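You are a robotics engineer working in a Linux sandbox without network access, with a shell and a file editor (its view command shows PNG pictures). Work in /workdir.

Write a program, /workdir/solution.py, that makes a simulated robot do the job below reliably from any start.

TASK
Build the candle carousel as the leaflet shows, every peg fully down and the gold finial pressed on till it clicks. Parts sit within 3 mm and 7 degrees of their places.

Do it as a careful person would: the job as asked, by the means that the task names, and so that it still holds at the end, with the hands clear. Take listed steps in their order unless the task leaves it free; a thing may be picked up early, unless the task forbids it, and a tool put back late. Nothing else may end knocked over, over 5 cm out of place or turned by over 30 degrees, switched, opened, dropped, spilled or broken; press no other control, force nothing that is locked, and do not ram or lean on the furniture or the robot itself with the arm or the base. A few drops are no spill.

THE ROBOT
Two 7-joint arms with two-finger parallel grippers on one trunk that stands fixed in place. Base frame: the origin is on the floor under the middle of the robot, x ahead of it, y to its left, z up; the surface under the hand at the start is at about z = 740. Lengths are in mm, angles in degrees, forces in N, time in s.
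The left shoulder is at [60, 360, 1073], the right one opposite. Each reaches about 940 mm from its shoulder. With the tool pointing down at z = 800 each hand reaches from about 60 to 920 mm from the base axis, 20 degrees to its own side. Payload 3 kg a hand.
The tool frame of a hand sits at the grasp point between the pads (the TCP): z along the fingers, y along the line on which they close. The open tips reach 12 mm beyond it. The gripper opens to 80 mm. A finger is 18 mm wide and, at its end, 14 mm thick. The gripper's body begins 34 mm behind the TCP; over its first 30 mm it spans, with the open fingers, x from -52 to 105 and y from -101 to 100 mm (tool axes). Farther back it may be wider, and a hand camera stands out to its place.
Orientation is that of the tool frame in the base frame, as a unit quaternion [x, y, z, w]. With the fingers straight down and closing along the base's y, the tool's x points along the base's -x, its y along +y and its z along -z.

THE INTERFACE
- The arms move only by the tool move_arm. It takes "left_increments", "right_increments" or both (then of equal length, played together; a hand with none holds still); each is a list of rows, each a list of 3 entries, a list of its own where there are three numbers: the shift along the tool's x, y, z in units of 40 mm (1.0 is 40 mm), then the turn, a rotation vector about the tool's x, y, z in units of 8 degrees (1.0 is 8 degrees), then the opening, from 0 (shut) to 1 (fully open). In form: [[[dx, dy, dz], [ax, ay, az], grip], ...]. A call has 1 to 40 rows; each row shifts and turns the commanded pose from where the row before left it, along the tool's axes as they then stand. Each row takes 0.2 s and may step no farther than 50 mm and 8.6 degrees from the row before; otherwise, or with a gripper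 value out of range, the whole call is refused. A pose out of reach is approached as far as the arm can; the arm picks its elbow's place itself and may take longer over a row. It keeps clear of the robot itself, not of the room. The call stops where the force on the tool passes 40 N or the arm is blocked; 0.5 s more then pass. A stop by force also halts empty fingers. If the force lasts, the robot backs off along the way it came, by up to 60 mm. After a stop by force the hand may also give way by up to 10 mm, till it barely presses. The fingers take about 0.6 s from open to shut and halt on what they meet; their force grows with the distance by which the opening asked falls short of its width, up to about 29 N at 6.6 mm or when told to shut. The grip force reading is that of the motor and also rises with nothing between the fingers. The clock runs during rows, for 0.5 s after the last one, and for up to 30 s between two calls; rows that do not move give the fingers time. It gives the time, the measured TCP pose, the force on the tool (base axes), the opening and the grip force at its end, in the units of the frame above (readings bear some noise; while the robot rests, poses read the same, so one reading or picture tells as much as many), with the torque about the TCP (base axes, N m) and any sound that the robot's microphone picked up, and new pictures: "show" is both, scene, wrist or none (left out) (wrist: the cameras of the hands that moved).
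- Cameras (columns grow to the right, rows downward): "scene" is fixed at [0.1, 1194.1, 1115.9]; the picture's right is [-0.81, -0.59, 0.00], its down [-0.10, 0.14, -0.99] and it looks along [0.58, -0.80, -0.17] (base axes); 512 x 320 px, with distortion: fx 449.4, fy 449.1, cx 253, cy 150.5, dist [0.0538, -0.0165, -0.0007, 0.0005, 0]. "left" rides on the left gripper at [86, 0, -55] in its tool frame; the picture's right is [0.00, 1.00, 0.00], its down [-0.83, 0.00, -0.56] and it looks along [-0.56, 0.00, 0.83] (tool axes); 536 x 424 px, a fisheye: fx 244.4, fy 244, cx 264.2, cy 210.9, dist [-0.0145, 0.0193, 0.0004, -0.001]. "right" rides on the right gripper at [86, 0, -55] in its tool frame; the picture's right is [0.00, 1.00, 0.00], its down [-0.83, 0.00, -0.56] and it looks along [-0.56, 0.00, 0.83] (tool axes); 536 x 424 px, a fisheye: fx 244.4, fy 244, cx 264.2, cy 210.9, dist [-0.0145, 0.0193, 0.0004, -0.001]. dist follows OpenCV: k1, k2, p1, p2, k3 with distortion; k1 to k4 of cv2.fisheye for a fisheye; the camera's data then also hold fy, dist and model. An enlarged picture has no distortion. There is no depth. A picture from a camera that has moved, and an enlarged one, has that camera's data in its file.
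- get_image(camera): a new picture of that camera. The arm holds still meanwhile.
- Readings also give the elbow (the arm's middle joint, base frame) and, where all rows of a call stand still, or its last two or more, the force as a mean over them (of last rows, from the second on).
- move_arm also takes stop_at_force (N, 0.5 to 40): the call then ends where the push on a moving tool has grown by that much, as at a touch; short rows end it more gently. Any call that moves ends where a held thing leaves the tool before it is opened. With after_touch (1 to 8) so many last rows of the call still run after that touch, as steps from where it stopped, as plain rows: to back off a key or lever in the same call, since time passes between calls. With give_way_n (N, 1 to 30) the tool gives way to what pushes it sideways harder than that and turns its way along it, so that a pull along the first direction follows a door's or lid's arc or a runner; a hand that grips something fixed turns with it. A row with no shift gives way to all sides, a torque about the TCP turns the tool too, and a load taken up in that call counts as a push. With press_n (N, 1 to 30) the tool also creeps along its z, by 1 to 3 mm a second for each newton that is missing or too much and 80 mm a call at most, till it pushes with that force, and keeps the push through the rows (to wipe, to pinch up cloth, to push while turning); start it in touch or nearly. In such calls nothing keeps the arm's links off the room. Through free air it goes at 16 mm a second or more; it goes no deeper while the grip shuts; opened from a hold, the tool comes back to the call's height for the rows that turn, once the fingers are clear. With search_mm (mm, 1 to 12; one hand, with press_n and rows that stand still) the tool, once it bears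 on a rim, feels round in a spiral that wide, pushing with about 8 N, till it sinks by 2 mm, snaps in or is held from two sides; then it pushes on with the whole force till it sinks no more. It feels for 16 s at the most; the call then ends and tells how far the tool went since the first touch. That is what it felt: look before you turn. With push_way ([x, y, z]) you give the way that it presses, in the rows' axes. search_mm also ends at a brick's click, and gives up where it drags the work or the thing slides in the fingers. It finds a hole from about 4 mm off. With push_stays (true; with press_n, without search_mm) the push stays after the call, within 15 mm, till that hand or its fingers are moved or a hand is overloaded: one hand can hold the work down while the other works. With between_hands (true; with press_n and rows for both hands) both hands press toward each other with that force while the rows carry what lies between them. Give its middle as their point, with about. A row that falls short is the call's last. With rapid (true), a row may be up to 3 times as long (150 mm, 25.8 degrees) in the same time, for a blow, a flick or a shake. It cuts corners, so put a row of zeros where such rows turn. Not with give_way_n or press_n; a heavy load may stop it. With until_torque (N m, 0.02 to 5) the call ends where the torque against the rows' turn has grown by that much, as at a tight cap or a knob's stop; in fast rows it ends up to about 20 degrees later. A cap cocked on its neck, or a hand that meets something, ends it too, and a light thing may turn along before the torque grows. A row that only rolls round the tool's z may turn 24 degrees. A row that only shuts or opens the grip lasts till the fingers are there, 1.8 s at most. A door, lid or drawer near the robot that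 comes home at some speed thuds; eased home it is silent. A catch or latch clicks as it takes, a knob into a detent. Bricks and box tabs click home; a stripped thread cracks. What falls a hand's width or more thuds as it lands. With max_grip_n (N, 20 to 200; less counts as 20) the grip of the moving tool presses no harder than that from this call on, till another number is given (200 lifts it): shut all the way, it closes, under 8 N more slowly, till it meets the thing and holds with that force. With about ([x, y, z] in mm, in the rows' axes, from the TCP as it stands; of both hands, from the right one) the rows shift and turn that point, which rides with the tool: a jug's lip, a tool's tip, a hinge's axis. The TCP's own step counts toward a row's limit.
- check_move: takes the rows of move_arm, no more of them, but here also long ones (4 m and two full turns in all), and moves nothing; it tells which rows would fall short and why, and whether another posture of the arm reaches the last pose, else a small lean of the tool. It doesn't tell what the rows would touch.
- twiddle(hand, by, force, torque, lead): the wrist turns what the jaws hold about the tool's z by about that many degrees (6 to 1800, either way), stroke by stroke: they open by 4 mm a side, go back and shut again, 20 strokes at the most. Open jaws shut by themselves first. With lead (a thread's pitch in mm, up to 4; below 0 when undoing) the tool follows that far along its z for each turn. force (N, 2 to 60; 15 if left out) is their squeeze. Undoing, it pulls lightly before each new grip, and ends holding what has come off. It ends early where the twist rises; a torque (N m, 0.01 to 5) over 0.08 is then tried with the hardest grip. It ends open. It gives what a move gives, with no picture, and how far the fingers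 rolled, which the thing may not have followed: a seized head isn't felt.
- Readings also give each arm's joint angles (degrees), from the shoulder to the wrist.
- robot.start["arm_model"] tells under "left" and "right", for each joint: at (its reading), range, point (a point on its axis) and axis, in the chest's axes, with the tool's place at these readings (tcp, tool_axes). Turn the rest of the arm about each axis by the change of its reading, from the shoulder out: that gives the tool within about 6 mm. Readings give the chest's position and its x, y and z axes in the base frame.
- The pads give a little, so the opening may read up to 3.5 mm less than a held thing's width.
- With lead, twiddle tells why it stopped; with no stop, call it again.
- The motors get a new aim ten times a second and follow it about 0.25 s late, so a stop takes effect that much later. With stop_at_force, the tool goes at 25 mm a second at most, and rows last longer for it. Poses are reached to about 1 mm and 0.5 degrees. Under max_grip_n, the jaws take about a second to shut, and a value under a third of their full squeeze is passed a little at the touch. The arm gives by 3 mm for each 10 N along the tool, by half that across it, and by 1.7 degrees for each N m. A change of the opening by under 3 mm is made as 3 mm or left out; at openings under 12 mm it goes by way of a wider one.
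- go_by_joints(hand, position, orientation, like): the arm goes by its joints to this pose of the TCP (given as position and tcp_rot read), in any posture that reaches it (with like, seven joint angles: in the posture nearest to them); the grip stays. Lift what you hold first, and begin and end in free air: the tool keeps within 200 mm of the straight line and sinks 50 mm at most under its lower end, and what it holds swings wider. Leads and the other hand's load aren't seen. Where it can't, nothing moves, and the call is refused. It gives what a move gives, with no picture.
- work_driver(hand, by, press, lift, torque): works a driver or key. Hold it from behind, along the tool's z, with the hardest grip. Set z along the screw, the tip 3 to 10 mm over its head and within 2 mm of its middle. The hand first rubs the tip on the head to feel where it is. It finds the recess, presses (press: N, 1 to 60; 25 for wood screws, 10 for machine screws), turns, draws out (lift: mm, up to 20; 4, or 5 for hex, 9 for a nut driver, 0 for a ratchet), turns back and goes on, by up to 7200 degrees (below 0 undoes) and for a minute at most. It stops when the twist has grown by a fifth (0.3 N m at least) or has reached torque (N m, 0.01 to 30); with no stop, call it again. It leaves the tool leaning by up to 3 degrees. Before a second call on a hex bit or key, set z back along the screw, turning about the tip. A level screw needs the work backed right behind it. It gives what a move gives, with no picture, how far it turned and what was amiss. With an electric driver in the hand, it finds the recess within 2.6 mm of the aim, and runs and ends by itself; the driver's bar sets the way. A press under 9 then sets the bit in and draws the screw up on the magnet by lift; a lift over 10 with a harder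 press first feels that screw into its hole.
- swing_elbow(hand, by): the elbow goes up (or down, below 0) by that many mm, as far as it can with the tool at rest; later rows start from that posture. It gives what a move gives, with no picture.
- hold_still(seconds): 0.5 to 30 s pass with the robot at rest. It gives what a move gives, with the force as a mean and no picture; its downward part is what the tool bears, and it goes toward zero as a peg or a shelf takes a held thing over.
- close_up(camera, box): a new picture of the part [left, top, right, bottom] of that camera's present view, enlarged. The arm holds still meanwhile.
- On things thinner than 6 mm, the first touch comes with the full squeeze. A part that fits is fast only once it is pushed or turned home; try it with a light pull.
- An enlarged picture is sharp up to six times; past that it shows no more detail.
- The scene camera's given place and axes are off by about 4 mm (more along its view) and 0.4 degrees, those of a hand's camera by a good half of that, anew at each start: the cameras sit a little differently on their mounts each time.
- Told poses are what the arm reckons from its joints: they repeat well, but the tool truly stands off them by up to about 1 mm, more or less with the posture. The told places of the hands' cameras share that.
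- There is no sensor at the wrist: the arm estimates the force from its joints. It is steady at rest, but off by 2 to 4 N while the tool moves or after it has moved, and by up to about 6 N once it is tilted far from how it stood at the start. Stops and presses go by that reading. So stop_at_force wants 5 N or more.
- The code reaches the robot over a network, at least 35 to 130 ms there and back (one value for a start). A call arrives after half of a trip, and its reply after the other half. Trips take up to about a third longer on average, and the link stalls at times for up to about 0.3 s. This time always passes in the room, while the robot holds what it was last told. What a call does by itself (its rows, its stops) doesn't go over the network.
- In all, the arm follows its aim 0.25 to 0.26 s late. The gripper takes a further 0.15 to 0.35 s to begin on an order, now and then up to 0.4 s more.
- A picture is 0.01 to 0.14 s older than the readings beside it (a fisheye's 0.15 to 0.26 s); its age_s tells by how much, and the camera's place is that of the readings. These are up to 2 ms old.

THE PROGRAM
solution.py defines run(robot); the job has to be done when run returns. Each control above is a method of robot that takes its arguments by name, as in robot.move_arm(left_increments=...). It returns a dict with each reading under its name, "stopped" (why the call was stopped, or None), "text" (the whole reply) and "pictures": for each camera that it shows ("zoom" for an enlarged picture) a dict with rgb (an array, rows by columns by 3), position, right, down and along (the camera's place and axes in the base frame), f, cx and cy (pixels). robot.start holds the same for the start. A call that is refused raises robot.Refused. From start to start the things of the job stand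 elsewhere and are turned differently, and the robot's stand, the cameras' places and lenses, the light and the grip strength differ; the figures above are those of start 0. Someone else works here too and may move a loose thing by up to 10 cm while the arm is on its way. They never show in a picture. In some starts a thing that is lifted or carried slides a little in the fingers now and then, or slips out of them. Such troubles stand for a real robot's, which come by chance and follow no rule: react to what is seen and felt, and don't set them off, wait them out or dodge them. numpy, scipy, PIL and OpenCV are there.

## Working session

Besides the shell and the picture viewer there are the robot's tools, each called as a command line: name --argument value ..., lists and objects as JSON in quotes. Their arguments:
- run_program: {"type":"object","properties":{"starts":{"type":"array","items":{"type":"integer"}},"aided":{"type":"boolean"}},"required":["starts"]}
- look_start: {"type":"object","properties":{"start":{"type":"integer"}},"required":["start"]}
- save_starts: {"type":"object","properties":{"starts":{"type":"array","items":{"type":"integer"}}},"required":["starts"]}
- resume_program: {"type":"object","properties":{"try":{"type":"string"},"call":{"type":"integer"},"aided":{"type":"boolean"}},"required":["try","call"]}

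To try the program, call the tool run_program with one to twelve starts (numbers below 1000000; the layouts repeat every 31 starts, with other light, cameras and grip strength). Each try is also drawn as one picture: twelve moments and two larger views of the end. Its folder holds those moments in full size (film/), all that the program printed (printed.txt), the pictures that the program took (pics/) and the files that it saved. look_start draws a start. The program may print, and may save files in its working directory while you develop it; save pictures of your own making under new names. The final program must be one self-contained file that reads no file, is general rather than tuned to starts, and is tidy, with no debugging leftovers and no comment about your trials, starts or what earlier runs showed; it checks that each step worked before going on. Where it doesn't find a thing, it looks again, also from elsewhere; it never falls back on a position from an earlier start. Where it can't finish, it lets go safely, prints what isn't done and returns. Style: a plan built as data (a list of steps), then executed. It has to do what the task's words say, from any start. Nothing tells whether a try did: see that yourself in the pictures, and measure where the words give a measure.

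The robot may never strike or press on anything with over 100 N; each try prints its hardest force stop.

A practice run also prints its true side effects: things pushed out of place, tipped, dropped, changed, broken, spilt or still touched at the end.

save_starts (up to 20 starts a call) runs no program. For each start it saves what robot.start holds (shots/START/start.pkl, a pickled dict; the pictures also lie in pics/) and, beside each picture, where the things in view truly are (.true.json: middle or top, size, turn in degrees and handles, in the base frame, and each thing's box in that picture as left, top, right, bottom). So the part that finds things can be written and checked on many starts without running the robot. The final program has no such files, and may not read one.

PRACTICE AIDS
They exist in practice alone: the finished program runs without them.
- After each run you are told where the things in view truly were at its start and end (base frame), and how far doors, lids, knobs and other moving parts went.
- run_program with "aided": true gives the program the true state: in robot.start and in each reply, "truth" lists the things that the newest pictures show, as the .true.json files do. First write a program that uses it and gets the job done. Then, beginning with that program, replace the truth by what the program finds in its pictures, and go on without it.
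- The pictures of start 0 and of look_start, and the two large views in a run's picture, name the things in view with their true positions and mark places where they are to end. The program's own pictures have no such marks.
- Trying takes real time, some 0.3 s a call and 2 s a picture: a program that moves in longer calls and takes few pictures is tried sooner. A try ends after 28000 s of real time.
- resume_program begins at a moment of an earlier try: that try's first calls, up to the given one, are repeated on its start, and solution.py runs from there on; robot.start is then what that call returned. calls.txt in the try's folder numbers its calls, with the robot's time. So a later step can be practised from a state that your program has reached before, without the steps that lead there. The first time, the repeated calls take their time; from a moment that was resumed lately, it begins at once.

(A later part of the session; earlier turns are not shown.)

```bash
cd /workdir && cat src/l_build*; cat dev/dbg.py
```

```text
# ---------------------------------------------------------------- building

def plinth_move(scene, arms):
    """The slide that takes the plinth to where both arms reach all round it, clear of everything else."""
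    (plinth,) = scene.all(PLINTH)
    free = cv2.distanceTransform(np.uint8(Room(scene.but(plinth)).maps[1] < TABLE + 1), cv2.DIST_L2, 5)
    on_table = cv2.distanceTransform(scene.table, cv2.DIST_L2, 5)
    moves = np.mgrid[-170:41:5, -150:151:5, 0:1].reshape(3, -1).T
    track = plinth.T[:3, 3] + moves[:, None] * np.linspace(0, 1, 12)[:, None]
    ends = track[:, -1]
    beyond = np.max([norm((ends - arm.shoulder)[:, :2], axis=1) for arm in arms], 0) - 720
    cost = np.maximum(beyond, 0) + 0.1 * norm(moves, axis=1) + 0.3 * np.maximum(125 - free[cells(ends)], 0)
    for thing in scene.all(HUB, FINIAL, VANE):
        cost += 0.3 * np.maximum(190 - norm((ends - thing.middle)[:, :2], axis=1), 0)
    cost[(free[cells(track)].min(1) < min(102, free[cells(plinth.T[:3, 3])])) | (on_table[cells(ends)] < 97)] = np.inf
    cost[norm(moves, axis=1) == 0] -= 12
    return pose(at=moves[cost.argmin()] * np.isfinite(cost.min()))


def is_in(step, T, seat):
    """Whether a part at T is in the seat, if not yet fully down."""
    off, fold = (T - seat)[:3, 3], step.kind.fold
    twist = abs(wrap(heading(T) - heading(seat), 360 / fold)) if fold and norm(step.seats[0, :2, 3]) else 0
    return norm(off[:2]) < 4 and -4 < off[2] < min(step.depth, 12) - 3 and angle(T[:3, 2], UP) < 14 and twist < 12


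# Where to try for a hole: along the camera's line of sight, which is the least sure, and across it.
PECKS = [(0, 0), (1.4, 0), (-1.4, 0), (0.7, 1.2), (-0.7, -1.2), (-0.7, 1.2), (0.7, -1.2), (2.8, 0), (-2.8, 0)]


class Workshop(Surveyor):
    """The two arms as they take the parts and set them in."""

    def __init__(self, robot):
        super().__init__(robot)
        self.wanted = SAME    # the seat that the part in the hand is meant for

    def draw_near(self):
        """Slides the plinth by a cup to a good place."""
        scene, (plinth,), grips = self.scene, self.scene.all(PLINTH), grips_of(PLINTH)
        move, ways = plinth_move(scene, self.arms), []
        tools = (plinth.T @ likenesses(PLINTH))[None] @ grips['tool'][:, None]
        room, around = Room(scene.but(plinth)), Room(scene.but())
        for arm in self.arms:
            cost = room.cost(arm, move @ tools, grips, room.cost(arm, tools, grips, 0, around))
            ways.append((cost.min(), arm, inv(plinth.T) @ tools.reshape(-1, 4, 4)[cost.argmin()]))
        cost, arm, grip = min(ways, key=lambda way: way[0])
        if norm(move[:3, 3]) < 10 or not np.isfinite(cost):
            return
        arm.opening = 33
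        views = self.look(arm, raised(plinth.T @ grip, 45), round_of((plinth.T @ grip)[:3, 3], 45))
        if not self.locate_base(plinth, views):
            raise Trouble('the plinth is not where it was')
        tool = plinth.T @ grip
        if not self.close_on(arm, tool, 21, 3):
            raise Trouble('the fingers missed the plinth')
        start = arm.told()
        arm.go(move @ arm.aim, move @ arm.aim, pace=12)
        plinth.T = pose(at=(arm.told() - start)[:3, 3] * (1, 1, 0)) @ plinth.T
        arm.fingers(33)
        arm.go(raised(arm.aim, 30), pace=15)

    # Taking

    def fetch(self, step):
        """Takes up a part for the step, after a close look at it."""
        scene, grasp, seen = self.scene, None, []
        for _ in range(8):
            things = scene.all(step.kind, state='loose')
            strays = [t for t in things if norm((t.middle - scene.all(PLINTH)[0].middle)[:2]) < 100]
            last, grasp = grasp, Planner(scene, self.arms, step).choose(strays or things, grasp)
            if grasp is None:
                thing = next((t for t in strays or things if seen.count(t) < 2), None)
                if thing is None:
                    break
                arm = self.arms[int(thing.middle[1] < 0)]
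                arm.opening, hover = 80, arm.station(thing.middle, 190)
            else:
                arm, thing, self.wanted = grasp.arm, grasp.thing, grasp.seat
                if last and last.thing is thing and last.arm is arm and apart(last.tool, grasp.tool)[1] < 35:
                    return self.take(grasp)
                arm.opening, hover = grasp.grip['opening'] + 10, raised(grasp.tool @ shift(z=-APPROACH), 25)
                arm.trying = grasp.tool
            seen.append(thing)
            if not scene.review(thing, self.look(arm, hover, round_of(thing.points[::20], 10))):
                thing.state = 'lost'
                scene.ghosts.append(thing)
                raise Trouble(f'a {step.kind.name} is not where it was')
            for seat in free_seats(scene, step):
                if is_in(step, thing.T, seat):
                    return self.finish(arm, step, thing, seat)
        raise Trouble(f'there is no way to take a {step.kind.name}')

    def close_on(self, arm, tool, width, leeway):
        """Brings the fingers in along their line and shuts them; tells whether they hold something that wide."""
        near, opening = tool @ shift(z=-APPROACH), arm.opening
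        over = raised(near, max(arm.aim[2, 3] - near[2, 3], 0))
        self.travel(arm, over)
        arm.go(near, near, pace=24)
        any(arm.go(tool, tool, pace=3, stop_at_force=8) for _ in range(2))
        if apart(arm.told(), tool)[0] < 2.5:
            arm.fingers(0)
            if max(width - 3, 0.7) < arm.width() < width + leeway:
                return True
            arm.fingers(opening)
        arm.go(near, over, pace=12)
        return False

    def take(self, grasp):
        arm, thing, hold = grasp.arm, grasp.thing, grasp.grip.copy()
        arm.opening, arm.trying = hold['opening'], grasp.tool
        if not self.close_on(arm, grasp.tool, hold['width'], hold['opening'] - hold['width'] - 5):
            raise Trouble(f'the fingers missed a {thing.kind.name}')
        miss = shift(*(inv(grasp.tool) @ arm.told())[:3, 3] * (1, 0, 1))
        hold['tool'], hold['held'] = hold['tool'] @ miss, hold['held'] @ miss
        arm.load, arm.hold, arm.heard, thing.state = thing, hold, '', 'held'
        arm.go(raised(arm.aim, 16), pace=6)
        arm.go(*[raised(arm.aim, 30)] * 2, pace=24)
        self.check_grip(arm, arm.view_load())

    def check_grip(self, arm, view):
        """Sees how the part sits in the fingers; a grip that is not as it should be no longer counts as firm."""
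        hold, shape, view = arm.hold, arm.load.kind.shape, view.within(view.tool)
        slack, wide = (0.2, 0.1, 0.3, 2, 2, 2), (1.5, 0.1, 3, 2, 8, 2) if hold['firm'] else (3, 0.5, 3, 10, 10, 10)
        guesses = [hold['held']] + [hold['tool']] * bool(apart(hold['held'], hold['tool'])[1] > 4)
        score, T = max((locate(shape, inv(P), [view], NOTHING, slack, wide, P[:3, 3]) for P in guesses), key=lambda r: r[0])
        LOG.append((arm.load.kind.name, score, hold['held'] @ T, f'grip w{arm.width()}'))  #DEV
        if score > 0.2:
            hold['tool'] = hold['held'] = inv(T)
        hold['firm'] &= score > 0.2 and abs(arm.width() + 0.5 - hold['width']) < 2.2
        arm.load.T = arm.told() @ inv(hold['held'])

    # Changing the grip

    def lay_down(self, arm, T):
        """Lets go of the part on the table."""
        if T is None:
            raise Trouble(f'there is no room to lay down a {arm.load.kind.name}')
        tool = arm.trying = T @ arm.hold['held']
        self.travel(arm, raised(tool, 15))
        arm.lower(tool[2, 3], 8, 4)
        thing, arm.load = arm.load, None
        thing.state, thing.T, thing.layings = 'loose', T, thing.layings + 1
        arm.failures.append(tool)
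        arm.fingers(min(arm.hold['opening'] + 4, 80))
        arm.go(arm.aim @ shift(z=-APPROACH), pace=8)

    def hand_over(self, giver, meeting, grip):
        """Passes the part to the other hand."""
        taker, thing = self.other(giver), giver.load
        giver.trying, taker.opening = meeting, grip['opening']
        self.travel(giver, meeting)
        self.check_grip(giver, giver.view_load())
        tool = taker.trying = thing.T @ grip['held']
        self.fly(taker, taker.drawn_in(tool @ shift(z=-130)))
        try:
            taker.go(*[tool @ shift(z=-35)] * 3, pace=24)
            view = taker.zoom(round_of(thing.points[::20], 5))
            fingers = place_planes(giver.told(), hand_shape(round(giver.width())).solids)
            score, T = locate(thing.kind.shape, thing.T, [view], fingers, (1, 1, 1, 1.5, 1.5, 1.5), (2, 2, 2, 2, 2, 2))
            LOG.append((thing.kind.name, score, pose(at=carry(T, grip['held'][:3, 3]) - tool[:3, 3]) @ pose((T @ inv(thing.T))[:3, :3]), 'meeting'))  #DEV
            tool = (T if score > 0.25 else thing.T) @ grip['held']
            taker.go(*[tool @ shift(z=-APPROACH)] * 2)
            if any(taker.go(tool, tool, pace=3, stop_at_force=8) for _ in range(2)):
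                taker.fingers(0)
            if abs(taker.width() - grip['width']) > 3:
                taker.fingers(grip['opening'])
                raise Trouble(f'the {taker.side} hand did not get hold of the {thing.kind.name}')
            giver.load, taker.load, taker.hold, taker.heard = None, thing, grip.copy(), ''
            giver.fingers(giver.hold['opening'])
        finally:
            leaver = giver if taker.load else taker
            leaver.go(leaver.aim @ shift(z=-30), pace=10)
            leaver.go(leaver.drawn_in(leaver.aim @ shift(z=-100)))
        self.check_grip(taker, taker.view_load())

    # Setting in

    def locate_base(self, base, views):
        """Corrects the pose of a base, with the help of what is built on it; tells whether the pictures show it."""
        scene, shape, (plinth,) = self.scene, Shape(), self.scene.all(PLINTH)
        group = [t for t in scene.but() if t.rests_on(base) and t.kind is not VANE]
        for thing in group:
            shape.include(thing.kind.shape, inv(base.T) @ thing.T)
        solids = solids_of(scene.but(*group), base.middle)
        score, T = locate(shape, base.T, views, solids, (2, 2, 0.7, 0.2, 0.2, 3), (5, 5, 0.7, 0.2, 0.2, 8))
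        LOG.append((base.kind.name, score, pose(at=(T - base.T)[:3, 3]) @ pose((T @ inv(base.T))[:3, :3]), 'base'))  #DEV
        if score > 0.2:
            scene.move(plinth, pose(at=(T - base.T)[:3, 3] * (1, 1, 0)) @ plinth.T)
            scene.move(base, pose(at=T[:3, 3]) @ turn('z', heading(T)))
        return score > 0.2

    def line_up(self, arm, step, seat):
        """Holds the part over its seat and looks at both; gives the seat as it then shows."""
        kind, (base,) = step.kind, self.scene.all(step.base)
        mouth = carry(seat, (0, 0, kind.points[:, 2].min() + step.depth))
        above = raised(seat, step.depth + step.gap)
        views = self.look(arm, above @ arm.hold['held'], np.vstack([round_of(mouth, 28), carry(above, kind.points)]))
        self.check_grip(arm, views[-1])
        for view in views:
            view.hand = np.concatenate([view.hand, place_planes(view.tool @ inv(arm.hold['held']), kind.shape.solids)])
        before = seats_of(self.scene, step)
        if not self.locate_base(base, views):
            self.scan(base.middle, len(arm.failures))
            raise Trouble(f'the {base.kind.name} is not where it was')
        k = apart(before, seat)[0].argmin()
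        return seats_of(self.scene, step)[k] @ inv(before[k]) @ seat

    def feel_in(self, arm, step, seat):
        """Lowers the part into its seat, trying a little to each side where it meets a rim; tells whether it went in."""
        tool = seat @ arm.hold['held']
        level, height = tool[2, 3], step.depth + 3
        arm.go(*[raised(tool, arm.aim[2, 3] - level)] * 2, raised(tool, height), pace=24)
        sight = unit(across((tool @ MOUNT - seat)[:3, 3], UP))
        for along, aside in PECKS:
            start = pose(at=along * sight + aside * np.cross(UP, sight) + height * UP) @ tool
            arm.go(raised(arm.aim, start[2, 3] - arm.aim[2, 3]), start, start, start)
            height = arm.lower(level - 2, 8, 1.6) - level
            LOG.append((step.kind.name, height, pose(at=(arm.told() - tool)[:3, 3]), f'down {along} {aside} ' + arm.heard))  #DEV
            if height < min(step.depth, 12) - 4.5:
                self.check_grip(arm, arm.view_load())
                return angle(arm.load.T[:3, 2], UP) < 8
            height += 4
        return False

    def square_up(self, arm, step, seat):
        """With the part that is in it, turns a base that spins freely to the heading that the leaflet shows."""
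        (base,), (plinth,) = self.scene.all(step.base), self.scene.all(PLINTH)
        own = next((s.seats[0] for s in PLAN if s.kind is step.base), SAME)
        off = wrap(heading(plinth.T @ own) - heading(base.T), 360 / base.kind.fold)
        if abs(off) < 1 or norm((seat - base.T)[:2, 3]) < 5:
            return seat
        change = spin(off * UP, base.T[:3, 3])
        arm.go(raised(arm.aim, 1), *[change @ raised(arm.aim, 1)] * 3, pace=2)
        self.scene.move(base, change @ base.T)
        return change @ seat

    def look_at_seat(self, arm, thing, seat):
        """Sees how a part stands in its seat."""
        shape, solids = thing.kind.shape, solids_of(self.scene.but(thing), seat[:3, 3])
        views = [arm.zoom(round_of(thing.points[::20], 6))]
        score, thing.T = locate(shape, thing.T, views, solids, (0.7, 0.7, 2, 3, 3, 3), (1, 1, 4, 4, 4, 4), np.zeros(3))
        LOG.append((thing.kind.name, score, pose(at=(thing.T - seat)[:3, 3]) @ pose((thing.T @ inv(seat))[:3, :3]), 'seated'))  #DEV
        if score < 0.2 or not is_in(step_of(thing), thing.T, seat):
            raise Trouble(f'the {thing.kind.name} does not show in its seat')

    def press(self, arm, step, thing):
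        """Presses a part home with the end of a finger."""
        knob = carry(thing.T, step.knob)
        tools = pose(at=knob) @ product(tipped(0, -10, -20), round_about(24), DOWN, shift(0, 7, -12))
        cost = Room(self.scene.but(), True).cost(arm, raised(tools, 5)[None], np.zeros(1, GRIP), 0)[0]
        cost += apart(tools, arm.aim)[1] / 90 + angle(tools[:, :3, 2], -UP) / 5
        if not np.isfinite(cost.min()):
            raise Trouble(f'there is no room to press on the {step.kind.name}')
        tool = arm.trying = tools[cost.argmin()]
        arm.opening = 0
        self.travel(arm, raised(tool, 15))
        arm.go(*[raised(tool, 6)] * 2)
        force = 26 if step.clicks else 10
        height = arm.lower(tool[2, 3] - step.depth - force / 2, force) - tool[2, 3]
        LOG.append((step.kind.name, height, SAME, 'pressed ' + arm.heard))  #DEV
        arm.go(*[raised(tool, 25)] * 3, pace=12)

    def finish(self, arm, step, thing, seat):
        """Presses a part that is in its seat, till it has clicked or shows fully down."""
        for presses in range(3):
            high, lean = (thing.T - seat)[2, 3], angle(thing.T[:3, 2], UP)
            if 'snap' in arm.heard if step.clicks else high < 2.2 + presses / 2 and lean < 5 + presses:
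                thing.state, thing.T, (thing.base,) = 'built', seat, self.scene.all(step.base)
                return
            if presses < 2:
                self.press(arm, step, thing)
                if not step.clicks:
                    self.look_at_seat(arm, thing, seat)
        raise Trouble(f'the {step.kind.name} does not go fully down')

    def set_in(self, arm, step, seat):
        """Sets the part that is held into a seat, lets go and checks that it stays there."""
        thing, arm.trying, held = arm.load, seat @ arm.hold['held'], arm.hold['held'].copy()
        for attempt in range(2):
            seat = self.line_up(arm, step, seat)
            if not arm.hold['firm'] or np.greater(apart(held, arm.hold['held']), (3, 5)).any():
                raise Trouble(f'the {step.kind.name} has shifted in the fingers')
            if self.feel_in(arm, step, seat):
                break
            arm.go(raised(arm.aim, step.depth + step.gap), pace=8)
        else:
            arm.hold['firm'] = False
            raise Trouble(f'the {step.kind.name} did not go in')
        seat = self.square_up(arm, step, seat)
        arm.load, thing.state, thing.T = None, 'loose', seat
        arm.fingers(min(arm.width() + 10, 80))
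        arm.go(*[raised(arm.aim, 35)] * 3, pace=12)
        self.look_at_seat(arm, thing, seat)
        self.finish(arm, step, thing, seat)

    # The steps

    def advance(self, step):
        """Does the next thing that a step needs."""
        scene, arm = self.scene, self.holder()
        if arm is None:
            if scene.all(step.kind, state='lost') or not scene.all(step.kind, state='loose'):
                self.look_for(step.kind)
            if not scene.all(step.kind, state='loose'):
                raise Trouble(f'a {step.kind.name} was not found')
            return self.fetch(step)
        planner = Planner(scene, self.arms, step)
        if (seat := planner.seat_for(arm, self.wanted)) is not None:
            return self.set_in(arm, step, seat)
        if not arm.load.layings % 2 and (T := planner.laying(arm, final=True)) is not None:
            return self.lay_down(arm, T)
        if way := planner.handover(arm):
            return self.hand_over(arm, *way)
        return self.lay_down(arm, planner.laying(arm))

    def attempt(self, action, *arguments):
        """Does something; if it goes wrong, says so and has the arms avoid that pose. Tells whether it went well."""
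        for arm in self.arms:
            arm.trying = None
        try:
            action(*arguments)
        except Trouble as trouble:
            print(f'{trouble}.')
            LOG.append((str(trouble), 0, SAME, 'TROUBLE'))  #DEV
            for arm in self.arms:
                arm.failures += [arm.trying] * (arm.trying is not None)
            return False
        return True

    def missing(self, step):
        return step.kind.count - len(self.scene.all(step.kind, state='built'))

    def build(self, step):
        """Works at a step till it is done or has gone wrong too often; tells whether it is done."""
        troubles = 0
        for _ in range(12 + 8 * step.kind.count):
            if self.missing(step) and troubles < 8 + step.kind.count:
                troubles += not self.attempt(self.advance, step)
        return not self.missing(step)

    def put_away(self):
        """Lays down what a hand still holds."""
        if arm := self.holder():
            self.lay_down(arm, Planner(self.scene, self.arms, step_of(arm.load)).laying(arm))


def run(robot):
    work = Workshop(robot)
    if work.attempt(work.survey):
        any(work.attempt(work.draw_near) for _ in range(2))
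        all(work.build(step) for step in PLAN)
    any(work.attempt(work.put_away) for _ in range(3))
    for arm in work.arms:
        work.attempt(work.park, arm)
    undone = [f'{work.missing(step)} x {step.kind.name}' for step in PLAN if work.missing(step)]
    print('Not set in: ' + ', '.join(undone) + '.' if undone else 'The carousel is built.')


# ---- dev hooks
import pickle, traceback, base64, zlib, time
np.set_printoptions(precision=2, suppress=True, linewidth=200)
RESUME = None
#RESUME#
KN = {k.name: k for k in FITTINGS + PARTS}
class Spy:
    def __init__(s, robot): s.r, s.n, s.start, s.Refused = robot, 0, robot.start, robot.Refused
    def __getattr__(s, name):
        def call(**kw):
            try: out = getattr(s.r, name)(**kw)
            except s.Refused as e:
                log(f'  REFUSED {name} {e}'); s.n += 1; raise
            s.n += 1
            if 'truth' in out: s.truth = out['truth']
            if name in ('move_arm', 'hold_still', 'go_by_joints'):
                side = kw.get('hand', 'left' if 'left_increments' in kw else 'right'); opts = {k: v for k, v in kw.items() if 'incr' not in k and k != 'push_way' and name != 'go_by_joints'}
                snd = [f'{k}={out[k]}' for k in out if 'sound' in k or 'heard' in k]
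                log(f"  #{s.n} t{out['t']} {side[0]} n{len(kw.get(side + '_increments', []))} {np.array(out[side + '_position'])} F{np.array(out[side + '_ft_force'])} w{out[side + '_width']} {'q' + str(np.round(out[side + '_joint angles']).astype(int)) if len(kw.get(side + '_increments', [])) not in range(1, 14) else ''} {opts or ''} {(out['stopped'] or '')[:60]} {' '.join(snd)}" + (' JOINTS' if name == 'go_by_joints' else ''), 1 if snd or name == 'go_by_joints' else 2)
                if snd or out['stopped']: log('     ' + out['text'].replace('\n', ' | ')[:900], 3)
            return out
        return call
def log(text, level=1):
    open('log.txt', 'a').write(f'{level} {text}\n')
class Log(list):
    def append(s, x):
        n, score, T, tag = x
        if isinstance(tag, str) or tag: log(f'    {tag if isinstance(tag, str) else "found"} {n} {score:.2f} {T[:3, 3].round(1)} {rotation_of(T).round(1)}')
LOG = Log()
def state_of(w):
    th = w.scene.things; ix = lambda t: None if t is None else th.index(t)
    return dict(table=np.packbits(w.scene.table), things=[(t.kind.name, t.T, t.state, ix(t.base)) for t in th], wanted=w.wanted,
                arms=[(a.mount, a.opening, ix(a.load), None if a.hold is None else {k: np.array(a.hold[k]) for k in GRIP.names}) for a in w.arms])
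def hold_of(g):
    if g is None or not isinstance(g, dict): return None
    h = np.zeros(1, GRIP)[0]
    for k in g: h[k] = g[k]
    return h
def restore(w, d):
    w.scene.table = np.unpackbits(d['table']).reshape(CELLS); th = w.scene.things = [Thing(KN[n], T, st) for n, T, st, b in d['things']]
    w.wanted = d.get('wanted', SAME)
    for t, r in zip(th, d['things']): t.base = None if r[3] is None else th[r[3]]
    for a, (m, o, l, g) in zip(w.arms, d['arms']): a.mount, a.opening, a.load, a.hold = m, o, None if l is None else th[l], hold_of(g)
def hook(spy):
    def checkpoint(name):
        real = getattr(Workshop, name)
        def f(self, *a, **k):
            spy.w = self
            if name != 'survey': pickle.dump(state_of(self), open(f'cp{spy.n}.pkl', 'wb'))
            extra = ''
            if name == 'take': g = a[0]; extra = f"{g.arm.side} {g.thing.kind.name} at {g.thing.middle.round()} tilt {angle(g.tool[:3, 2], -UP):.0f} twist {apart(g.grip['tool'], g.grip['held'])[1]:.0f} w{g.grip['width']} firm {g.grip['firm']} {g.grip['held'][:3, 3]}"
            if name == 'set_in': extra = f"{a[2][:3, 3].round()} tilt {angle((a[2] @ a[0].hold['held'])[:3, 2], -UP):.0f} blind {blindness(a[1], a[0].hold):.1f}"
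            if name == 'lay_down' and a[1] is not None: extra = f"{a[1][:3, 3].round()} z {a[1][:3, 2]}"
            log(f'CP {spy.n} {name} {[x.kind.name for x in a if hasattr(x, "kind")] or ""} {extra} real {time.time() - T0:.0f}')
            if name == 'survey' and RESUME: return restore(self, RESUME[1])
            if name == 'draw_near' and RESUME and (self.scene.all(*PARTS, state='built') or self.holder()): return
            return real(self, *a, **k)
        setattr(Workshop, name, f)
    for name in ('survey', 'fetch', 'take', 'draw_near', 'set_in', 'press', 'unwind', 'hand_over', 'lay_down', 'look_for', 'scan', 'inspect'):
        if hasattr(Workshop, name): checkpoint(name)
    for name in ('zoom', 'sheet'):
        def wrap_(real):
            def f(self, *a):
                v = real(self, *a)
                pic = dict(v.picture, rgb=np.uint8(np.clip(v.picture['rgb'], 0, 255)))
                if not (v.tool is not None and getattr(self, 'tiling', 0)):
                    pickle.dump((pic, v.T, v.hand, v.tool, self.side, state_of(spy.w)), open(f'v{spy.n}{"s" if v.tool is None else ""}.pkl', 'wb'))
                    log(f'  #{spy.n} picture', 2)
                return v
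            def g(self, *a):
                self.tiling = 1
                try: return f(self, *a)
                finally: self.tiling = 0
            return f if name == 'zoom' else g
        setattr(Arm, name, wrap_(getattr(Arm, name)))
T0 = time.time()
real_run = run
def run(robot):
    global RESUME
    spy = Spy(robot)
    if RESUME:
        RESUME = pickle.loads(zlib.decompress(base64.b64decode(RESUME))); spy.n = RESUME[0]; spy.start = {**spy.hold_still(seconds=0.5), **RESUME[2]}
    pickle.dump(spy.start, open('start.pkl', 'wb'))
    hook(spy)
    try:
        if 'experiment' in globals():
            w = Workshop(spy); w.survey(); experiment(w, spy)
        else:
            real_run(spy)
    except Exception:
        log(traceback.format_exc()); print(traceback.format_exc()[-600:])
    pickle.dump(state_of(spy.w), open('end.pkl', 'wb')); print('built', len(spy.w.scene.all(*PARTS, state='built')), 'real', round(time.time() - T0))
```

```bash
cd /workdir; ls; ls runs | tail -20; cat dev/show.py; cat dev/resume.py; cat dev/build.sh; cat dev/x1.py; cat dev/t_plan.py
```

```text
dev
pics
runs
shots
solution.py
src
start0
view
012_start23
012_start27
012_start29
012_start4
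012_start6
013_start0
013_start10
013_start18
014_start10
015_start10
016_start10
017_start10
018_start10
019_start10
019_start11
019_start3
020_start16
020_start25
020_start28
020_start3
# usage: show.py run_dir cols scale plain|model n1 n2 ...   -> view/a.png
exec(open('/workdir/dev/data.py').read())
KN={k.name:k for k in FITTINGS+PARTS}
def load_view(run,n):
    pic,T,hand,tool,side,st=pickle.load(open(f'/workdir/runs/{run}/v{n}.pkl','rb'))
    v=View(pic,T,hand,tool); v.side=side; v.st=st
    v.things=[Thing(KN[n],T,s) for n,T,s,b in st['things']]
    for m,o,l,g in st['arms']:
        if l is not None and tool is not None and (m is st['arms'][side=='right'][0]): v.things[l].T=tool@inv(g['held'])
    return v
def draw3(v,things,scale=1.):
    im=cv2.resize(bgr(v),None,fx=scale,fy=scale,interpolation=cv2.INTER_AREA if scale<1 else cv2.INTER_CUBIC)
    for t in things:
        rows=edges_in(v,t.kind.shape,t.T,solids_of([o for o in things if o is not t],t.middle))
        for q in ((v.project(rows[:,:3])+.5)*scale-.5).round().astype(int): im[q[1],q[0]]=(0,255,0) if t.kind is not TURNTABLE else (255,0,255)
    return im
if __name__=='__main__':
    run,cols,scale,mode=sys.argv[1:5]; ims=[]
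    for n in sys.argv[5:]:
        v=load_view(run,n); ims.append(draw3(v,v.things if mode=='model' else [],float(scale)))
    grid(ims,int(cols),labels=sys.argv[5:])
import sys,pickle,zlib,base64,subprocess,os,numpy as np
# usage: resume.py run_dir call [extra]  -> solution.py with the checkpoint embedded
run=f'/workdir/runs/{sys.argv[1]}'
d=pickle.load(open(f'{run}/cp{sys.argv[2]}.pkl','rb'))
st=pickle.load(open(f'{run}/start.pkl' if os.path.exists(f'{run}/start.pkl') else f'/workdir/shots/{sys.argv[1].split("start")[1]}/start.pkl','rb'))
st={k:st[k] for k in ('arm_model','chest position','chest axes','pictures')}
st['pictures']={k:dict(v,rgb=np.zeros_like(v['rgb'])) for k,v in st['pictures'].items()}
s=open('/workdir/dev/dbg.py').read().replace('#RESUME#','RESUME = '+repr(base64.b64encode(zlib.compress(pickle.dumps((int(sys.argv[2]),d,st))))))
open('/tmp/dbg_r.py','w').write(s); subprocess.run(['/workdir/dev/build.sh','/tmp/dbg_r.py']+sys.argv[3:])
#!/bin/bash
# usage: build.sh [extra files]  -> solution.py ; FINAL=1 strips the #DEV lines
cd /workdir
if [ -n "$FINAL" ]; then cat src/[a-y]_*.py | grep -v '#DEV$' > solution.py; else cat src/[a-y]_*.py "$@" > solution.py; fi
python3 -c "import ast;ast.parse(open('solution.py').read())" && wc -l solution.py


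def experiment(w, spy):
    if norm(np.array(spy.start['left_position']) - [567.2, 227.0, 1073.5]) > 1:
        any(w.attempt(w.draw_near) for _ in range(2))
        all(w.build(step) for step in PLAN)
        any(w.attempt(w.put_away) for _ in range(3))
        for arm in w.arms: w.attempt(w.park, arm)
        return
    step = PLAN[-1]; arm = w.arms[1]
    for thing in sorted(w.scene.all(VANE), key=lambda t: -t.T[0, 3])[:2]:
        grips = grips_of(VANE); grips = grips[grips['firm']]
        for look in (1, 0):
            cost, tools = Planner(w.scene, w.arms, step).takings(thing, grips, None)
            g = cost[1].argmin(); log(f'cost {cost[1, g]} at {thing.T[:3, 3]}')
            if look:
                arm.opening = grips[g]['opening'] + 10
                w.scene.review(thing, w.look(arm, raised(tools[1, g] @ shift(z=-APPROACH), 25), round_of(thing.points[::20], 10)))
        if w.attempt(w.take, Grasp(thing, arm, grips[g], tools[1, g], SAME)):
            spy.get_image(camera='scene')
            w.attempt(w.put_away)
exec(open('dev/t_find.py').read().split("if __name__")[0])
def place_plinth(sc,arms):
    pl=sc.all(PLINTH)[0]
    if 'plinth_move' in globals(): pl.T=plinth_move(sc,arms)@pl.T; return
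    p=pl.T[:2,3]; mid=np.mean([t.T[1,3] for t in sc.all(LEFT_TRAY,RIGHT_TRAY)]); y=np.clip(0,mid-50,mid+50); pl.T[:2,3]=min(p[0],60+np.sqrt(720**2-(360+abs(y))**2)),y
def simulate(sc,arms,s,stop=None):
    place_plinth(sc,arms); pl=sc.all(PLINTH)[0]
    line=f'{s} {pl.T[:2,3].round()} h{heading(pl.T)%120:.0f}:'; t0=time.time()
    for step in PLAN:
        line+=f' | {step.kind.name[:4]}'; n=0
        while things:=sc.all(step.kind,state='loose'):
            if stop and stop(step,things): return step,things
            P=Planner(sc,arms,step); G=P.choose(things); seat=None; n+=1
            if G and n<step.kind.count+6:
                t=G.thing; arm=G.arm; arm.load,arm.hold,t.state=t,G.grip.copy(),'held'
                line+=f' {arm.side[0]}{angle(G.tool[:3,2],-UP):.0f}'+(f'w{G.grip["width"]}' if step.kind in (VANE,SNOWMAN) else '')+(f'r{apart(G.grip["tool"],G.grip["held"])[1]:.0f}' if apart(G.grip["tool"],G.grip["held"])[1]>1 else '')+('^' if step.kind is VANE and t.T[2,2]<.99 else '')+('' if G.grip['firm'] else '~')
                P=Planner(sc,arms,step); T=None
                for _ in range(3):
                    seat=P.seat_for(arm,G.seat)
                    if seat is not None:
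                        line+=f'/{angle((seat@arm.hold["held"])[:3,2],-UP):.0f}'+('B' if blindness(step,arm.hold)>1 else ''); break
                    T=P.laying(arm,True)
                    if T is not None: break
                    way=P.handover(arm)
                    if way is None: T=P.laying(arm,False); line+='!'; break
                    arm.load=None; arm=arms[arm is arms[0]]; arm.load,arm.hold=t,way[1]; line+=f'>H{way[1]["width"]}'
                arm.load=None
                if seat is None:
                    if T is not None:
                        line+=f'>L{T[:2,3].round()}'; t.T,t.state=surfaced(t.kind,raised(T,-12),T[:3,3]+1000*UP,sc.but()),'loose'; continue
                    line+='>STUCK'; seat=P.seats[0]
            else:
                t=things[0]; seat=P.seats[0]; line+=f' NONE{t.middle.round()}t{angle(t.T[:3,2],UP):.0f}'
            t.T=seat; t.state='built'
    print(line,f'{time.time()-t0:.0f}s',flush=True)
if __name__=='__main__':
  for s in map(int,sys.argv[1:]):
    simulate(load_scene(f'/tmp/scene{s}.pkl'),[arm_of(s,k) for k in ('left','right')],s)
```

```bash
cd /workdir && grep '^1' runs/020_start25/log.txt | grep -v found | head -120; ls runs/020_start25 | head -80
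```

```text
1 CP 0 survey   real 0
1     calibrate pads 0.77 [-2.8  1.  -0.9] [-0.1  0.   0.1]
1     calibrate pads 0.79 [-1.2 -0.5 -0.8] [ 0.1  0.  -0.1]
1     correct right tray 0.45 [ 664.4 -242.8  739.8] [-0.1  0.2 -1.6]
1     correct left tray 0.60 [676.  396.6 739.7] [-0.1  0.1  0.9]
1     correct plinth 0.67 [651.4  85.4 739.9] [ 0.4  0.2 74.5]
1 CP 46 draw_near   real 152
1     base plinth 0.68 [ 0.1  0.2 -1.6] [-0.2 -0.2 -0.1]
1 CP 60 fetch ['turntable']  real 182
1     review turntable 0.66 [854.8 429.4 739. ] [  -0.9    0.6 -144.8]
1 CP 67 take  left turntable at [856. 429. 767.] tilt 14 twist 0 w6 firm True [ -0.52   0.   123.93] real 199
1     grip w5.6 turntable 0.70 [-0.2 -0.4  0.4] [-0.2 -0.1  0.2]
1 CP 74 set_in ['turntable'] [636.  71. 746.] tilt 15 blind 4.1 real 211
1     grip w5.6 turntable 0.70 [0.  0.3 0.2] [ 0.1 -0.1 -0. ]
1     base plinth 0.61 [ 0.7 -0.1  1.7] [-0.   0.1  0.4]
1     down 0 0  turntable -0.74 [ 0.1  0.2 -0.7] [0. 0. 0.]
1     grip w5.6 turntable 0.68 [-0.1  0.2  0. ] [ 0.1 -0.   0. ]
1     seated turntable 0.70 [-0.6 -0.  -0.6] [ 0.  -0.1 -0.1]
1 CP 86 fetch ['snowman']  real 248
1     review snowman 0.69 [599.9 357.9 748.7] [-0.4  0.8 -3.3]
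1 CP 91 take  left snowman at [600. 358. 781.] tilt 31 twist 0 w19 firm True [-7.    0.   43.73] real 260
1     grip w18.4 snowman 0.61 [ 0.5 -0.5 -1.3] [-0.4  1.3  3.6]
1 CP 98 set_in ['snowman'] [628.  42. 763.] tilt 31 blind 0.0 real 274
1     grip w18.4 snowman 0.48 [0.1 0.4 0.1] [ 0.4 -0.3  0.4]
1     base turntable 0.61 [-1.   1.7 -1.2] [-0.1  0.1 -0.1]
1     down 0 0  snowman 9.48 [ 0.1 -1.   9.5] [0. 0. 0.]
1     down 1.4 0  snowman 9.58 [ 0.5 -0.8  9.6] [0. 0. 0.]
1     down -1.4 0  snowman 9.58 [-0.6  0.9  9.6] [0. 0. 0.]
1     down 0.7 1.2  snowman 9.38 [ 1.3 -0.2  9.4] [0. 0. 0.]
1     down -0.7 -1.2  snowman 8.98 [-1.  -0.1  9. ] [0. 0. 0.]
1     down -0.7 1.2  snowman 8.88 [0.5 1.4 8.9] [0. 0. 0.]
1     down 0.7 -1.2  snowman 7.78 [-0.3 -2.1  7.8] [0. 0. 0.]
1     down 2.8 0  snowman 6.68 [ 1.8 -1.7  6.7] [0. 0. 0.]
1     down -2.8 0  snowman 1.68 [-1.3  1.9  1.7] [0. 0. 0.]
1     grip w18.4 snowman 0.48 [24.  -1.1 11.4] [ -1.4 -36.1  -1.3]
1     grip w18.4 snowman 0.43 [-1.3 -0.1 -0.4] [-0.1  1.5  0.1]
1     base turntable 0.63 [ 0.6 -1.1  0.3] [-0.2  0.1 -0.4]
1     TROUBLE the snowman has shifted in the fingers 0.00 [0. 0. 0.] [0. 0. 0.]
1 CP 140 lay_down  [730. 202. 741.] z [ 0.01 -0.06  1.  ] real 407
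1 CP 146 fetch ['snowman']  real 435
1     review snowman 0.06 [732.1 204.  748.4] [ 11.  -12.2   9. ]
1     again snowman 0.06 [732.1 204.  748.4] [ 11.  -12.2   9. ]
1     TROUBLE a snowman is not where it was 0.00 [0. 0. 0.] [0. 0. 0.]
1 CP 151 look_for   real 451
1 CP 151 scan   real 451
1     correct plinth 0.71 [636.1  71.  740.2] [ 0.2  0.  74.7]
1 CP 165 scan   real 488
1     correct plinth 0.73 [635.9  71.2 740.5] [ 0.3 -0.1 74.6]
1 CP 179 fetch ['snowman']  real 528
1     reach    left hand would fall short: row 19, 20, 21, 22, 23, 24, 25, 26, 27, 28, 29 (row 19: joint 7 at its end (1 is at the shoulder); short by 5.0 mm and 6.0 degrees; another posture of the arm reaches the last pose) 0.00 [524.3 420.1 833. ] [ -8.2 135.3   4. ]
1 CP 180 unwind   real 542
1   #182 t273.1 l n0 [ 523.4  420.  1089.7] F[-0.8  2.3  0.2] w39.3 q[  7 -27 -23 158 -50   4  37]    JOINTS
1     review snowman 0.72 [549.6 385.7 748.6] [-0.1 -0.7  0.8]
1 CP 187 take  left snowman at [549. 386. 781.] tilt 46 twist 0 w19 firm True [-4.41  0.   43.41] real 557
1 CP 187 unwind   real 557
1   #189 t286.8 l n0 [ 528.4  387.4 1089.9] F[-2.1  1.   1.8] w29.2 q[-20 -27  25 155  71  10 -64]    JOINTS
1     grip w18.5 snowman 0.60 [ 1.5 -0.3 -0.6] [-0.5 -1.3  0.3]
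1 CP 197 set_in ['snowman'] [665.  78. 763.] tilt 44 blind 0.0 real 583
1     grip w18.5 snowman 0.46 [-1.1 -0.1 -0.4] [ 0.1  1.7 -1.3]
1     base turntable 0.42 [-0.7 -0.6  0.3] [-0.2  0.   0.1]
1     down 0 0  snowman 8.96 [ 0.6 -0.1  9. ] [0. 0. 0.]
1     down 1.4 0  snowman 8.46 [0.9 1.  8.5] [0. 0. 0.]
1     down -1.4 0  snowman 8.56 [-1.7 -0.8  8.6] [0. 0. 0.]
1     down 0.7 1.2  snowman 8.56 [0.5 1.1 8.6] [0. 0. 0.]
1     down -0.7 -1.2  snowman 8.46 [-0.1 -1.6  8.5] [0. 0. 0.]
1     down -0.7 1.2  snowman 8.46 [-1.5  0.9  8.5] [0. 0. 0.]
1     down 0.7 -1.2  snowman 8.36 [ 1.6 -0.5  8.4] [0. 0. 0.]
1     down 2.8 0  snowman 8.56 [1.5 2.1 8.6] [0. 0. 0.]
1     down -2.8 0  snowman 8.56 [-2.5 -2.4  8.6] [0. 0. 0.]
1     grip w18.5 snowman 0.46 [ 0.9 -1.6  0.2] [-1.8 -1.2 -1.2]
1     base turntable 0.49 [ 0.9 -0.5  0.6] [ 0.1 -0.   0.1]
1     down 0 0  snowman 7.79 [0.6 0.8 7.8] [0. 0. 0.]
1     down 1.4 0  snowman 7.79 [1.  1.  7.8] [0. 0. 0.]
1     down -1.4 0  snowman 8.09 [-1.  -1.1  8.1] [0. 0. 0.]
1     down 0.7 1.2  snowman 7.89 [-0.4  1.1  7.9] [0. 0. 0.]
1     down -0.7 -1.2  snowman 7.99 [ 0.2 -1.4  8. ] [0. 0. 0.]
1     down -0.7 1.2  snowman 7.49 [-1.1  0.9  7.5] [0. 0. 0.]
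1     down 0.7 -1.2  snowman 7.89 [ 1.5 -0.4  7.9] [0. 0. 0.]
1     down 2.8 0  snowman 7.69 [1.7 2.  7.7] [0. 0. 0.]
1     down -2.8 0  snowman 7.99 [-1.7 -1.6  8. ] [0. 0. 0.]
1     TROUBLE the snowman did not go in 0.00 [0. 0. 0.] [0. 0. 0.]
1 CP 264 lay_down  [710. 332. 766.] z [-0.   -1.   -0.07] real 756
1 CP 269 fetch ['snowman']  real 772
1     review snowman 0.79 [712.8 329.7 760.8] [ 69.9  75.4 -70.5]
1 CP 273 take  left snowman at [713. 297. 758.] tilt 49 twist 0 w19 firm True [-7.41  0.   43.41] real 781
1     grip w18.4 snowman 0.65 [ 1.1 -0.3  0.2] [-0.4 -1.5  0. ]
1 CP 280 set_in ['snowman'] [615.  91. 763.] tilt 44 blind 0.0 real 795
1     grip w18.4 snowman 0.56 [ 0.5 -0.   0. ] [-0.  -0.6  0. ]
1     base turntable 0.42 [ 1.1 -0.5  0. ] [ 0.2  0.  -0.1]
1     down 0 0  snowman 8.21 [0.1 0.7 8.2] [0. 0. 0.]
1     down 1.4 0  snowman 8.11 [0.1 0.9 8.1] [0. 0. 0.]
1     down -1.4 0  snowman 8.31 [-0.3 -1.7  8.3] [0. 0. 0.]
1     down 0.7 1.2  snowman 8.01 [-0.7  1.1  8. ] [0. 0. 0.]
1     down -0.7 -1.2  snowman 8.11 [ 0.8 -0.5  8.1] [0. 0. 0.]
1     down -0.7 1.2  snowman 8.11 [-1.4 -0.7  8.1] [0. 0. 0.]
1     down 0.7 -1.2  snowman 8.01 [1.3 0.3 8. ] [0. 0. 0.]
1     down 2.8 0  snowman 8.11 [-0.4  3.1  8.1] [0. 0. 0.]
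1     down -2.8 0  snowman 8.31 [ 0.8 -2.4  8.3] [0. 0. 0.]
1     grip w18.0 snowman 0.55 [0.8 0.3 0.3] [ 0.4 -1.1 -0.3]
1     base turntable 0.59 [-0.2  0.6 -0.2] [0.1 0.1 0.2]
1     down 0 0  snowman 8.32 [-0.1  0.7  8.3] [0. 0. 0.]
1     down 1.4 0  snowman 8.12 [-0.5  0.3  8.1] [0. 0. 0.]
1     down -1.4 0  snowman 8.32 [ 0.5 -0.9  8.3] [0. 0. 0.]
1     down 0.7 1.2  snowman 7.92 [-0.8  0.7  7.9] [0. 0. 0.]
1     down -0.7 -1.2  snowman 8.22 [ 1.1 -1.   8.2] [0. 0. 0.]
1     down -0.7 1.2  snowman 8.12 [-2.  -0.5  8.1] [0. 0. 0.]
1     down 0.7 -1.2  snowman 8.12 [1.9 0.6 8.1] [0. 0. 0.]
1     down 2.8 0  snowman 7.92 [-0.1  2.6  7.9] [0. 0. 0.]
1     down -2.8 0  snowman 8.32 [ 0.4 -3.1  8.3] [0. 0. 0.]
1     TROUBLE the snowman did not go in 0.00 [0. 0. 0.] [0. 0. 0.]
1 CP 347 lay_down  [612. 210. 758.] z [-1.    0.   -0.07] real 953
1     TROUBLE a part slipped out of the left hand 0.00 [0. 0. 0.] [0. 0. 0.]
1 CP 349 look_for   real 963
1 CP 349 scan   real 963
1 CP 349 unwind   real 963
1   #351 t525.8 l n0 [ 560.5   93.9 1090. ] F[ 0.7 -0.1 -1.3] w0.0 q[ 25  11   1 100   6  83  25]    JOINTS
1     correct plinth 0.72 [636.   70.8 740.5] [ 0.6 -0.2 74.6]
1 CP 365 fetch ['snowman']  real 995
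1     review snowman 0.64 [599.4 105.4 785.2] [ 74.2  62.7 -46.5]
1 CP 372 take  right snowman at [605.  73. 783.] tilt 11 twist 0 w23 firm False [ 4.93  0.   14.48] real 1024
calls.txt
cp140.pkl
cp146.pkl
cp151.pkl
cp165.pkl
cp179.pkl
cp180.pkl
cp187.pkl
cp197.pkl
cp264.pkl
cp269.pkl
cp273.pkl
cp280.pkl
cp347.pkl
cp349.pkl
cp365.pkl
cp372.pkl
cp379.pkl
cp384.pkl
cp399.pkl
cp406.pkl
cp46.pkl
cp474.pkl
cp479.pkl
cp483.pkl
cp490.pkl
cp557.pkl
cp562.pkl
cp566.pkl
cp573.pkl
cp60.pkl
cp640.pkl
cp645.pkl
cp649.pkl
cp656.pkl
cp67.pkl
cp694.pkl
cp697.pkl
cp702.pkl
cp707.pkl
cp714.pkl
cp74.pkl
cp753.pkl
cp758.pkl
cp767.pkl
cp774.pkl
cp841.pkl
cp86.pkl
cp91.pkl
cp98.pkl
end.pkl
film
film.png
log.txt
pics
printed.txt
solution.py
start.pkl
v101.pkl
v103.pkl
v134.pkl
v138.pkl
v140.pkl
v149.pkl
v151.pkl
v158s.pkl
v165s.pkl
v172s.pkl
v179s.pkl
v185.pkl
v187.pkl
v197.pkl
v19s.pkl
v200.pkl
v202.pkl
v233.pkl
v235.pkl
v26s.pkl
v271.pkl
v273.pkl
```

```bash
cd /workdir && python3 dev/show.py 020_start25 3 1.0 model 101 103 138 200 202 235 && python3 -c "
from PIL import Image; print(Image.open('view/a.png').size)"; grep '^2' runs/020_start25/log.txt | sed -n '/#98 /,/#140 /p' | cut -c1-200
```

```text
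(1608, 1072)
2   #98 picture
2   #100 t147.9 l n21 [604.7  10.3 838.2] F[ 0.  -0.3  0. ] w18.4 q[  14   60   34   65  -33   95 -180]   
2   #101 picture
2   #102 t149.6 l n5 [633.   35.  838.5] F[-1.2 -0.7 -0.7] w18.4    
2   #103 picture
2   #104 t151.3 l n3 [632.5  36.7 819.4] F[-0.8 -0.2 -0.1] w18.4    
2   #105 t152.7 l n4 [632.3  36.9 818.7] F[-0.6  0.  -0.1] w18.4    
2   #106 t154.4 l n10 [633.   35.9 815.9] F[0.2 0.5 0.1] w18.4  {'stop_at_force': 8} stopped in row 6 (left hand): the force on the tool changed  
2   #107 t155.9 l n8 [633.   36.1 815.8] F[ 0.1  0.4 -0.1] w18.4  {'stop_at_force': 8} stopped in row 4 (left hand): the force on the tool changed  
2   #108 t157.3 l n4 [633.4  37.2 819.6] F[ 0.2 -0.1 -2.1] w18.4    
2   #109 t159.1 l n10 [633.7  36.6 816.1] F[-0.3  0.4  0.3] w18.4  {'stop_at_force': 8} stopped in row 6 (left hand): the force on the tool changed  
2   #110 t160.5 l n8 [633.4  36.3 815.9] F[0.7 0.2 0.8] w18.4  {'stop_at_force': 8} stopped in row 4 (left hand): the force on the tool changed  
2   #111 t161.9 l n4 [631.9  38.2 819.5] F[ 0.7  0.8 -0.7] w18.4    
2   #112 t163.7 l n10 [632.6  37.9 815.9] F[0.  0.5 1.7] w18.4  {'stop_at_force': 8} stopped in row 6 (left hand): the force on the tool changed  
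2   #113 t165.3 l n8 [632.3  38.  815.9] F[0.  0.8 1.3] w18.4  {'stop_at_force': 8} stopped in row 5 (left hand): the force on the tool changed  
2   #114 t166.6 l n4 [634.2  38.  819.3] F[-1.5  0.8 -1.6] w18.4    
2   #115 t168.5 l n10 [634.6  37.2 815.8] F[-1.2  0.6  0.5] w18.4  {'stop_at_force': 8} stopped in row 7 (left hand): the force on the tool changed  
2   #116 t170.0 l n8 [634.2  36.9 815.7] F[0.  0.9 0.4] w18.4  {'stop_at_force': 8} stopped in row 5 (left hand): the force on the tool changed  
2   #117 t171.4 l n4 [631.4  37.8 819.4] F[ 0.4  0.6 -1.3] w18.4    
2   #118 t173.2 l n10 [631.4  37.3 815.5] F[-0.1  0.9  0.6] w18.4  {'stop_at_force': 8} stopped in row 6 (left hand): the force on the tool changed  
2   #119 t174.6 l n7 [631.9  37.  815.3] F[-0.1  0.9  0.7] w18.4  {'stop_at_force': 8} stopped in row 4 (left hand): the force on the tool changed  
2   #120 t175.9 l n4 [632.9  39.5 818.6] F[-0.7  0.8 -0.3] w18.4    
2   #121 t177.8 l n10 [633.4  38.4 815.5] F[0.  0.7 1.6] w18.4  {'stop_at_force': 8} stopped in row 7 (left hand): the force on the tool changed  
2   #122 t179.3 l n7 [633.4  38.5 815.2] F[-0.2 -0.2  1. ] w18.4  {'stop_at_force': 8} stopped in row 5 (left hand): the force on the tool changed  
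2   #123 t180.7 l n4 [632.   36.7 818.6] F[ 0.2  1.  -0.9] w18.4    
2   #124 t182.8 l n10 [632.3  35.7 814.1] F[0.  0.2 0. ] w18.4  {'stop_at_force': 8} stopped in row 7 (left hand): the force on the tool changed  
2   #125 t184.4 l n7 [632.6  35.  814.1] F[-0.1  0.   0. ] w18.4  {'stop_at_force': 8} stopped in row 5 (left hand): the force on the tool changed  
2   #126 t185.7 l n4 [633.9  36.3 817.7] F[-1.3  0.6 -1.9] w18.4    
2   #127 t187.7 l n9 [634.8  35.9 813.7] F[-0.4  0.5 -0.2] w18.4  {'stop_at_force': 8} stopped in row 7 (left hand): the force on the tool changed  
2   #128 t189.3 l n6 [634.7  35.4 813. ] F[ 0.4 -0.2 -0.4] w18.4  {'stop_at_force': 8} stopped in row 5 (left hand): the force on the tool changed  
2   #129 t190.7 l n4 [630.8  39.7 817.5] F[ 0.5 -0.6 -2.1] w18.4    
2   #130 t192.8 l n9 [630.8  39.4 812.3] F[-0.4  0.6 -0.1] w18.4  {'stop_at_force': 8} stopped in row 8 (left hand): the force on the tool changed  
2   #131 t194.3 l n5 [631.2  39.6 810.5] F[-1.2  0.6  0.8] w18.4  {'stop_at_force': 8} stopped in row 5 (left hand): the force on the tool changed  
2   #132 t195.8 l n4 [630.5  39.3 809.4] F[-0.3 -0.1  0.9] w18.4  {'stop_at_force': 8} stopped in row 4 (left hand): the force on the tool changed  
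2   #133 t197.2 l n4 [631.6  39.  808. ] F[ 0.7 -1.5  6.6] w18.4  {'stop_at_force': 8}  
2   #134 picture
2   #135 t198.8 l n4 [630.3  39.9 835.1] F[-0.9 -0.1 -1.5] w18.4    
2   #137 t202.0 l n12 [603.6  14.7 857.1] F[-0.1 -0.7  0.9] w18.4    
2   #138 picture
2   #139 t203.7 l n5 [631.6  39.4 857.7] F[-1.5  0.5  0. ] w18.4    
2   #140 picture
```

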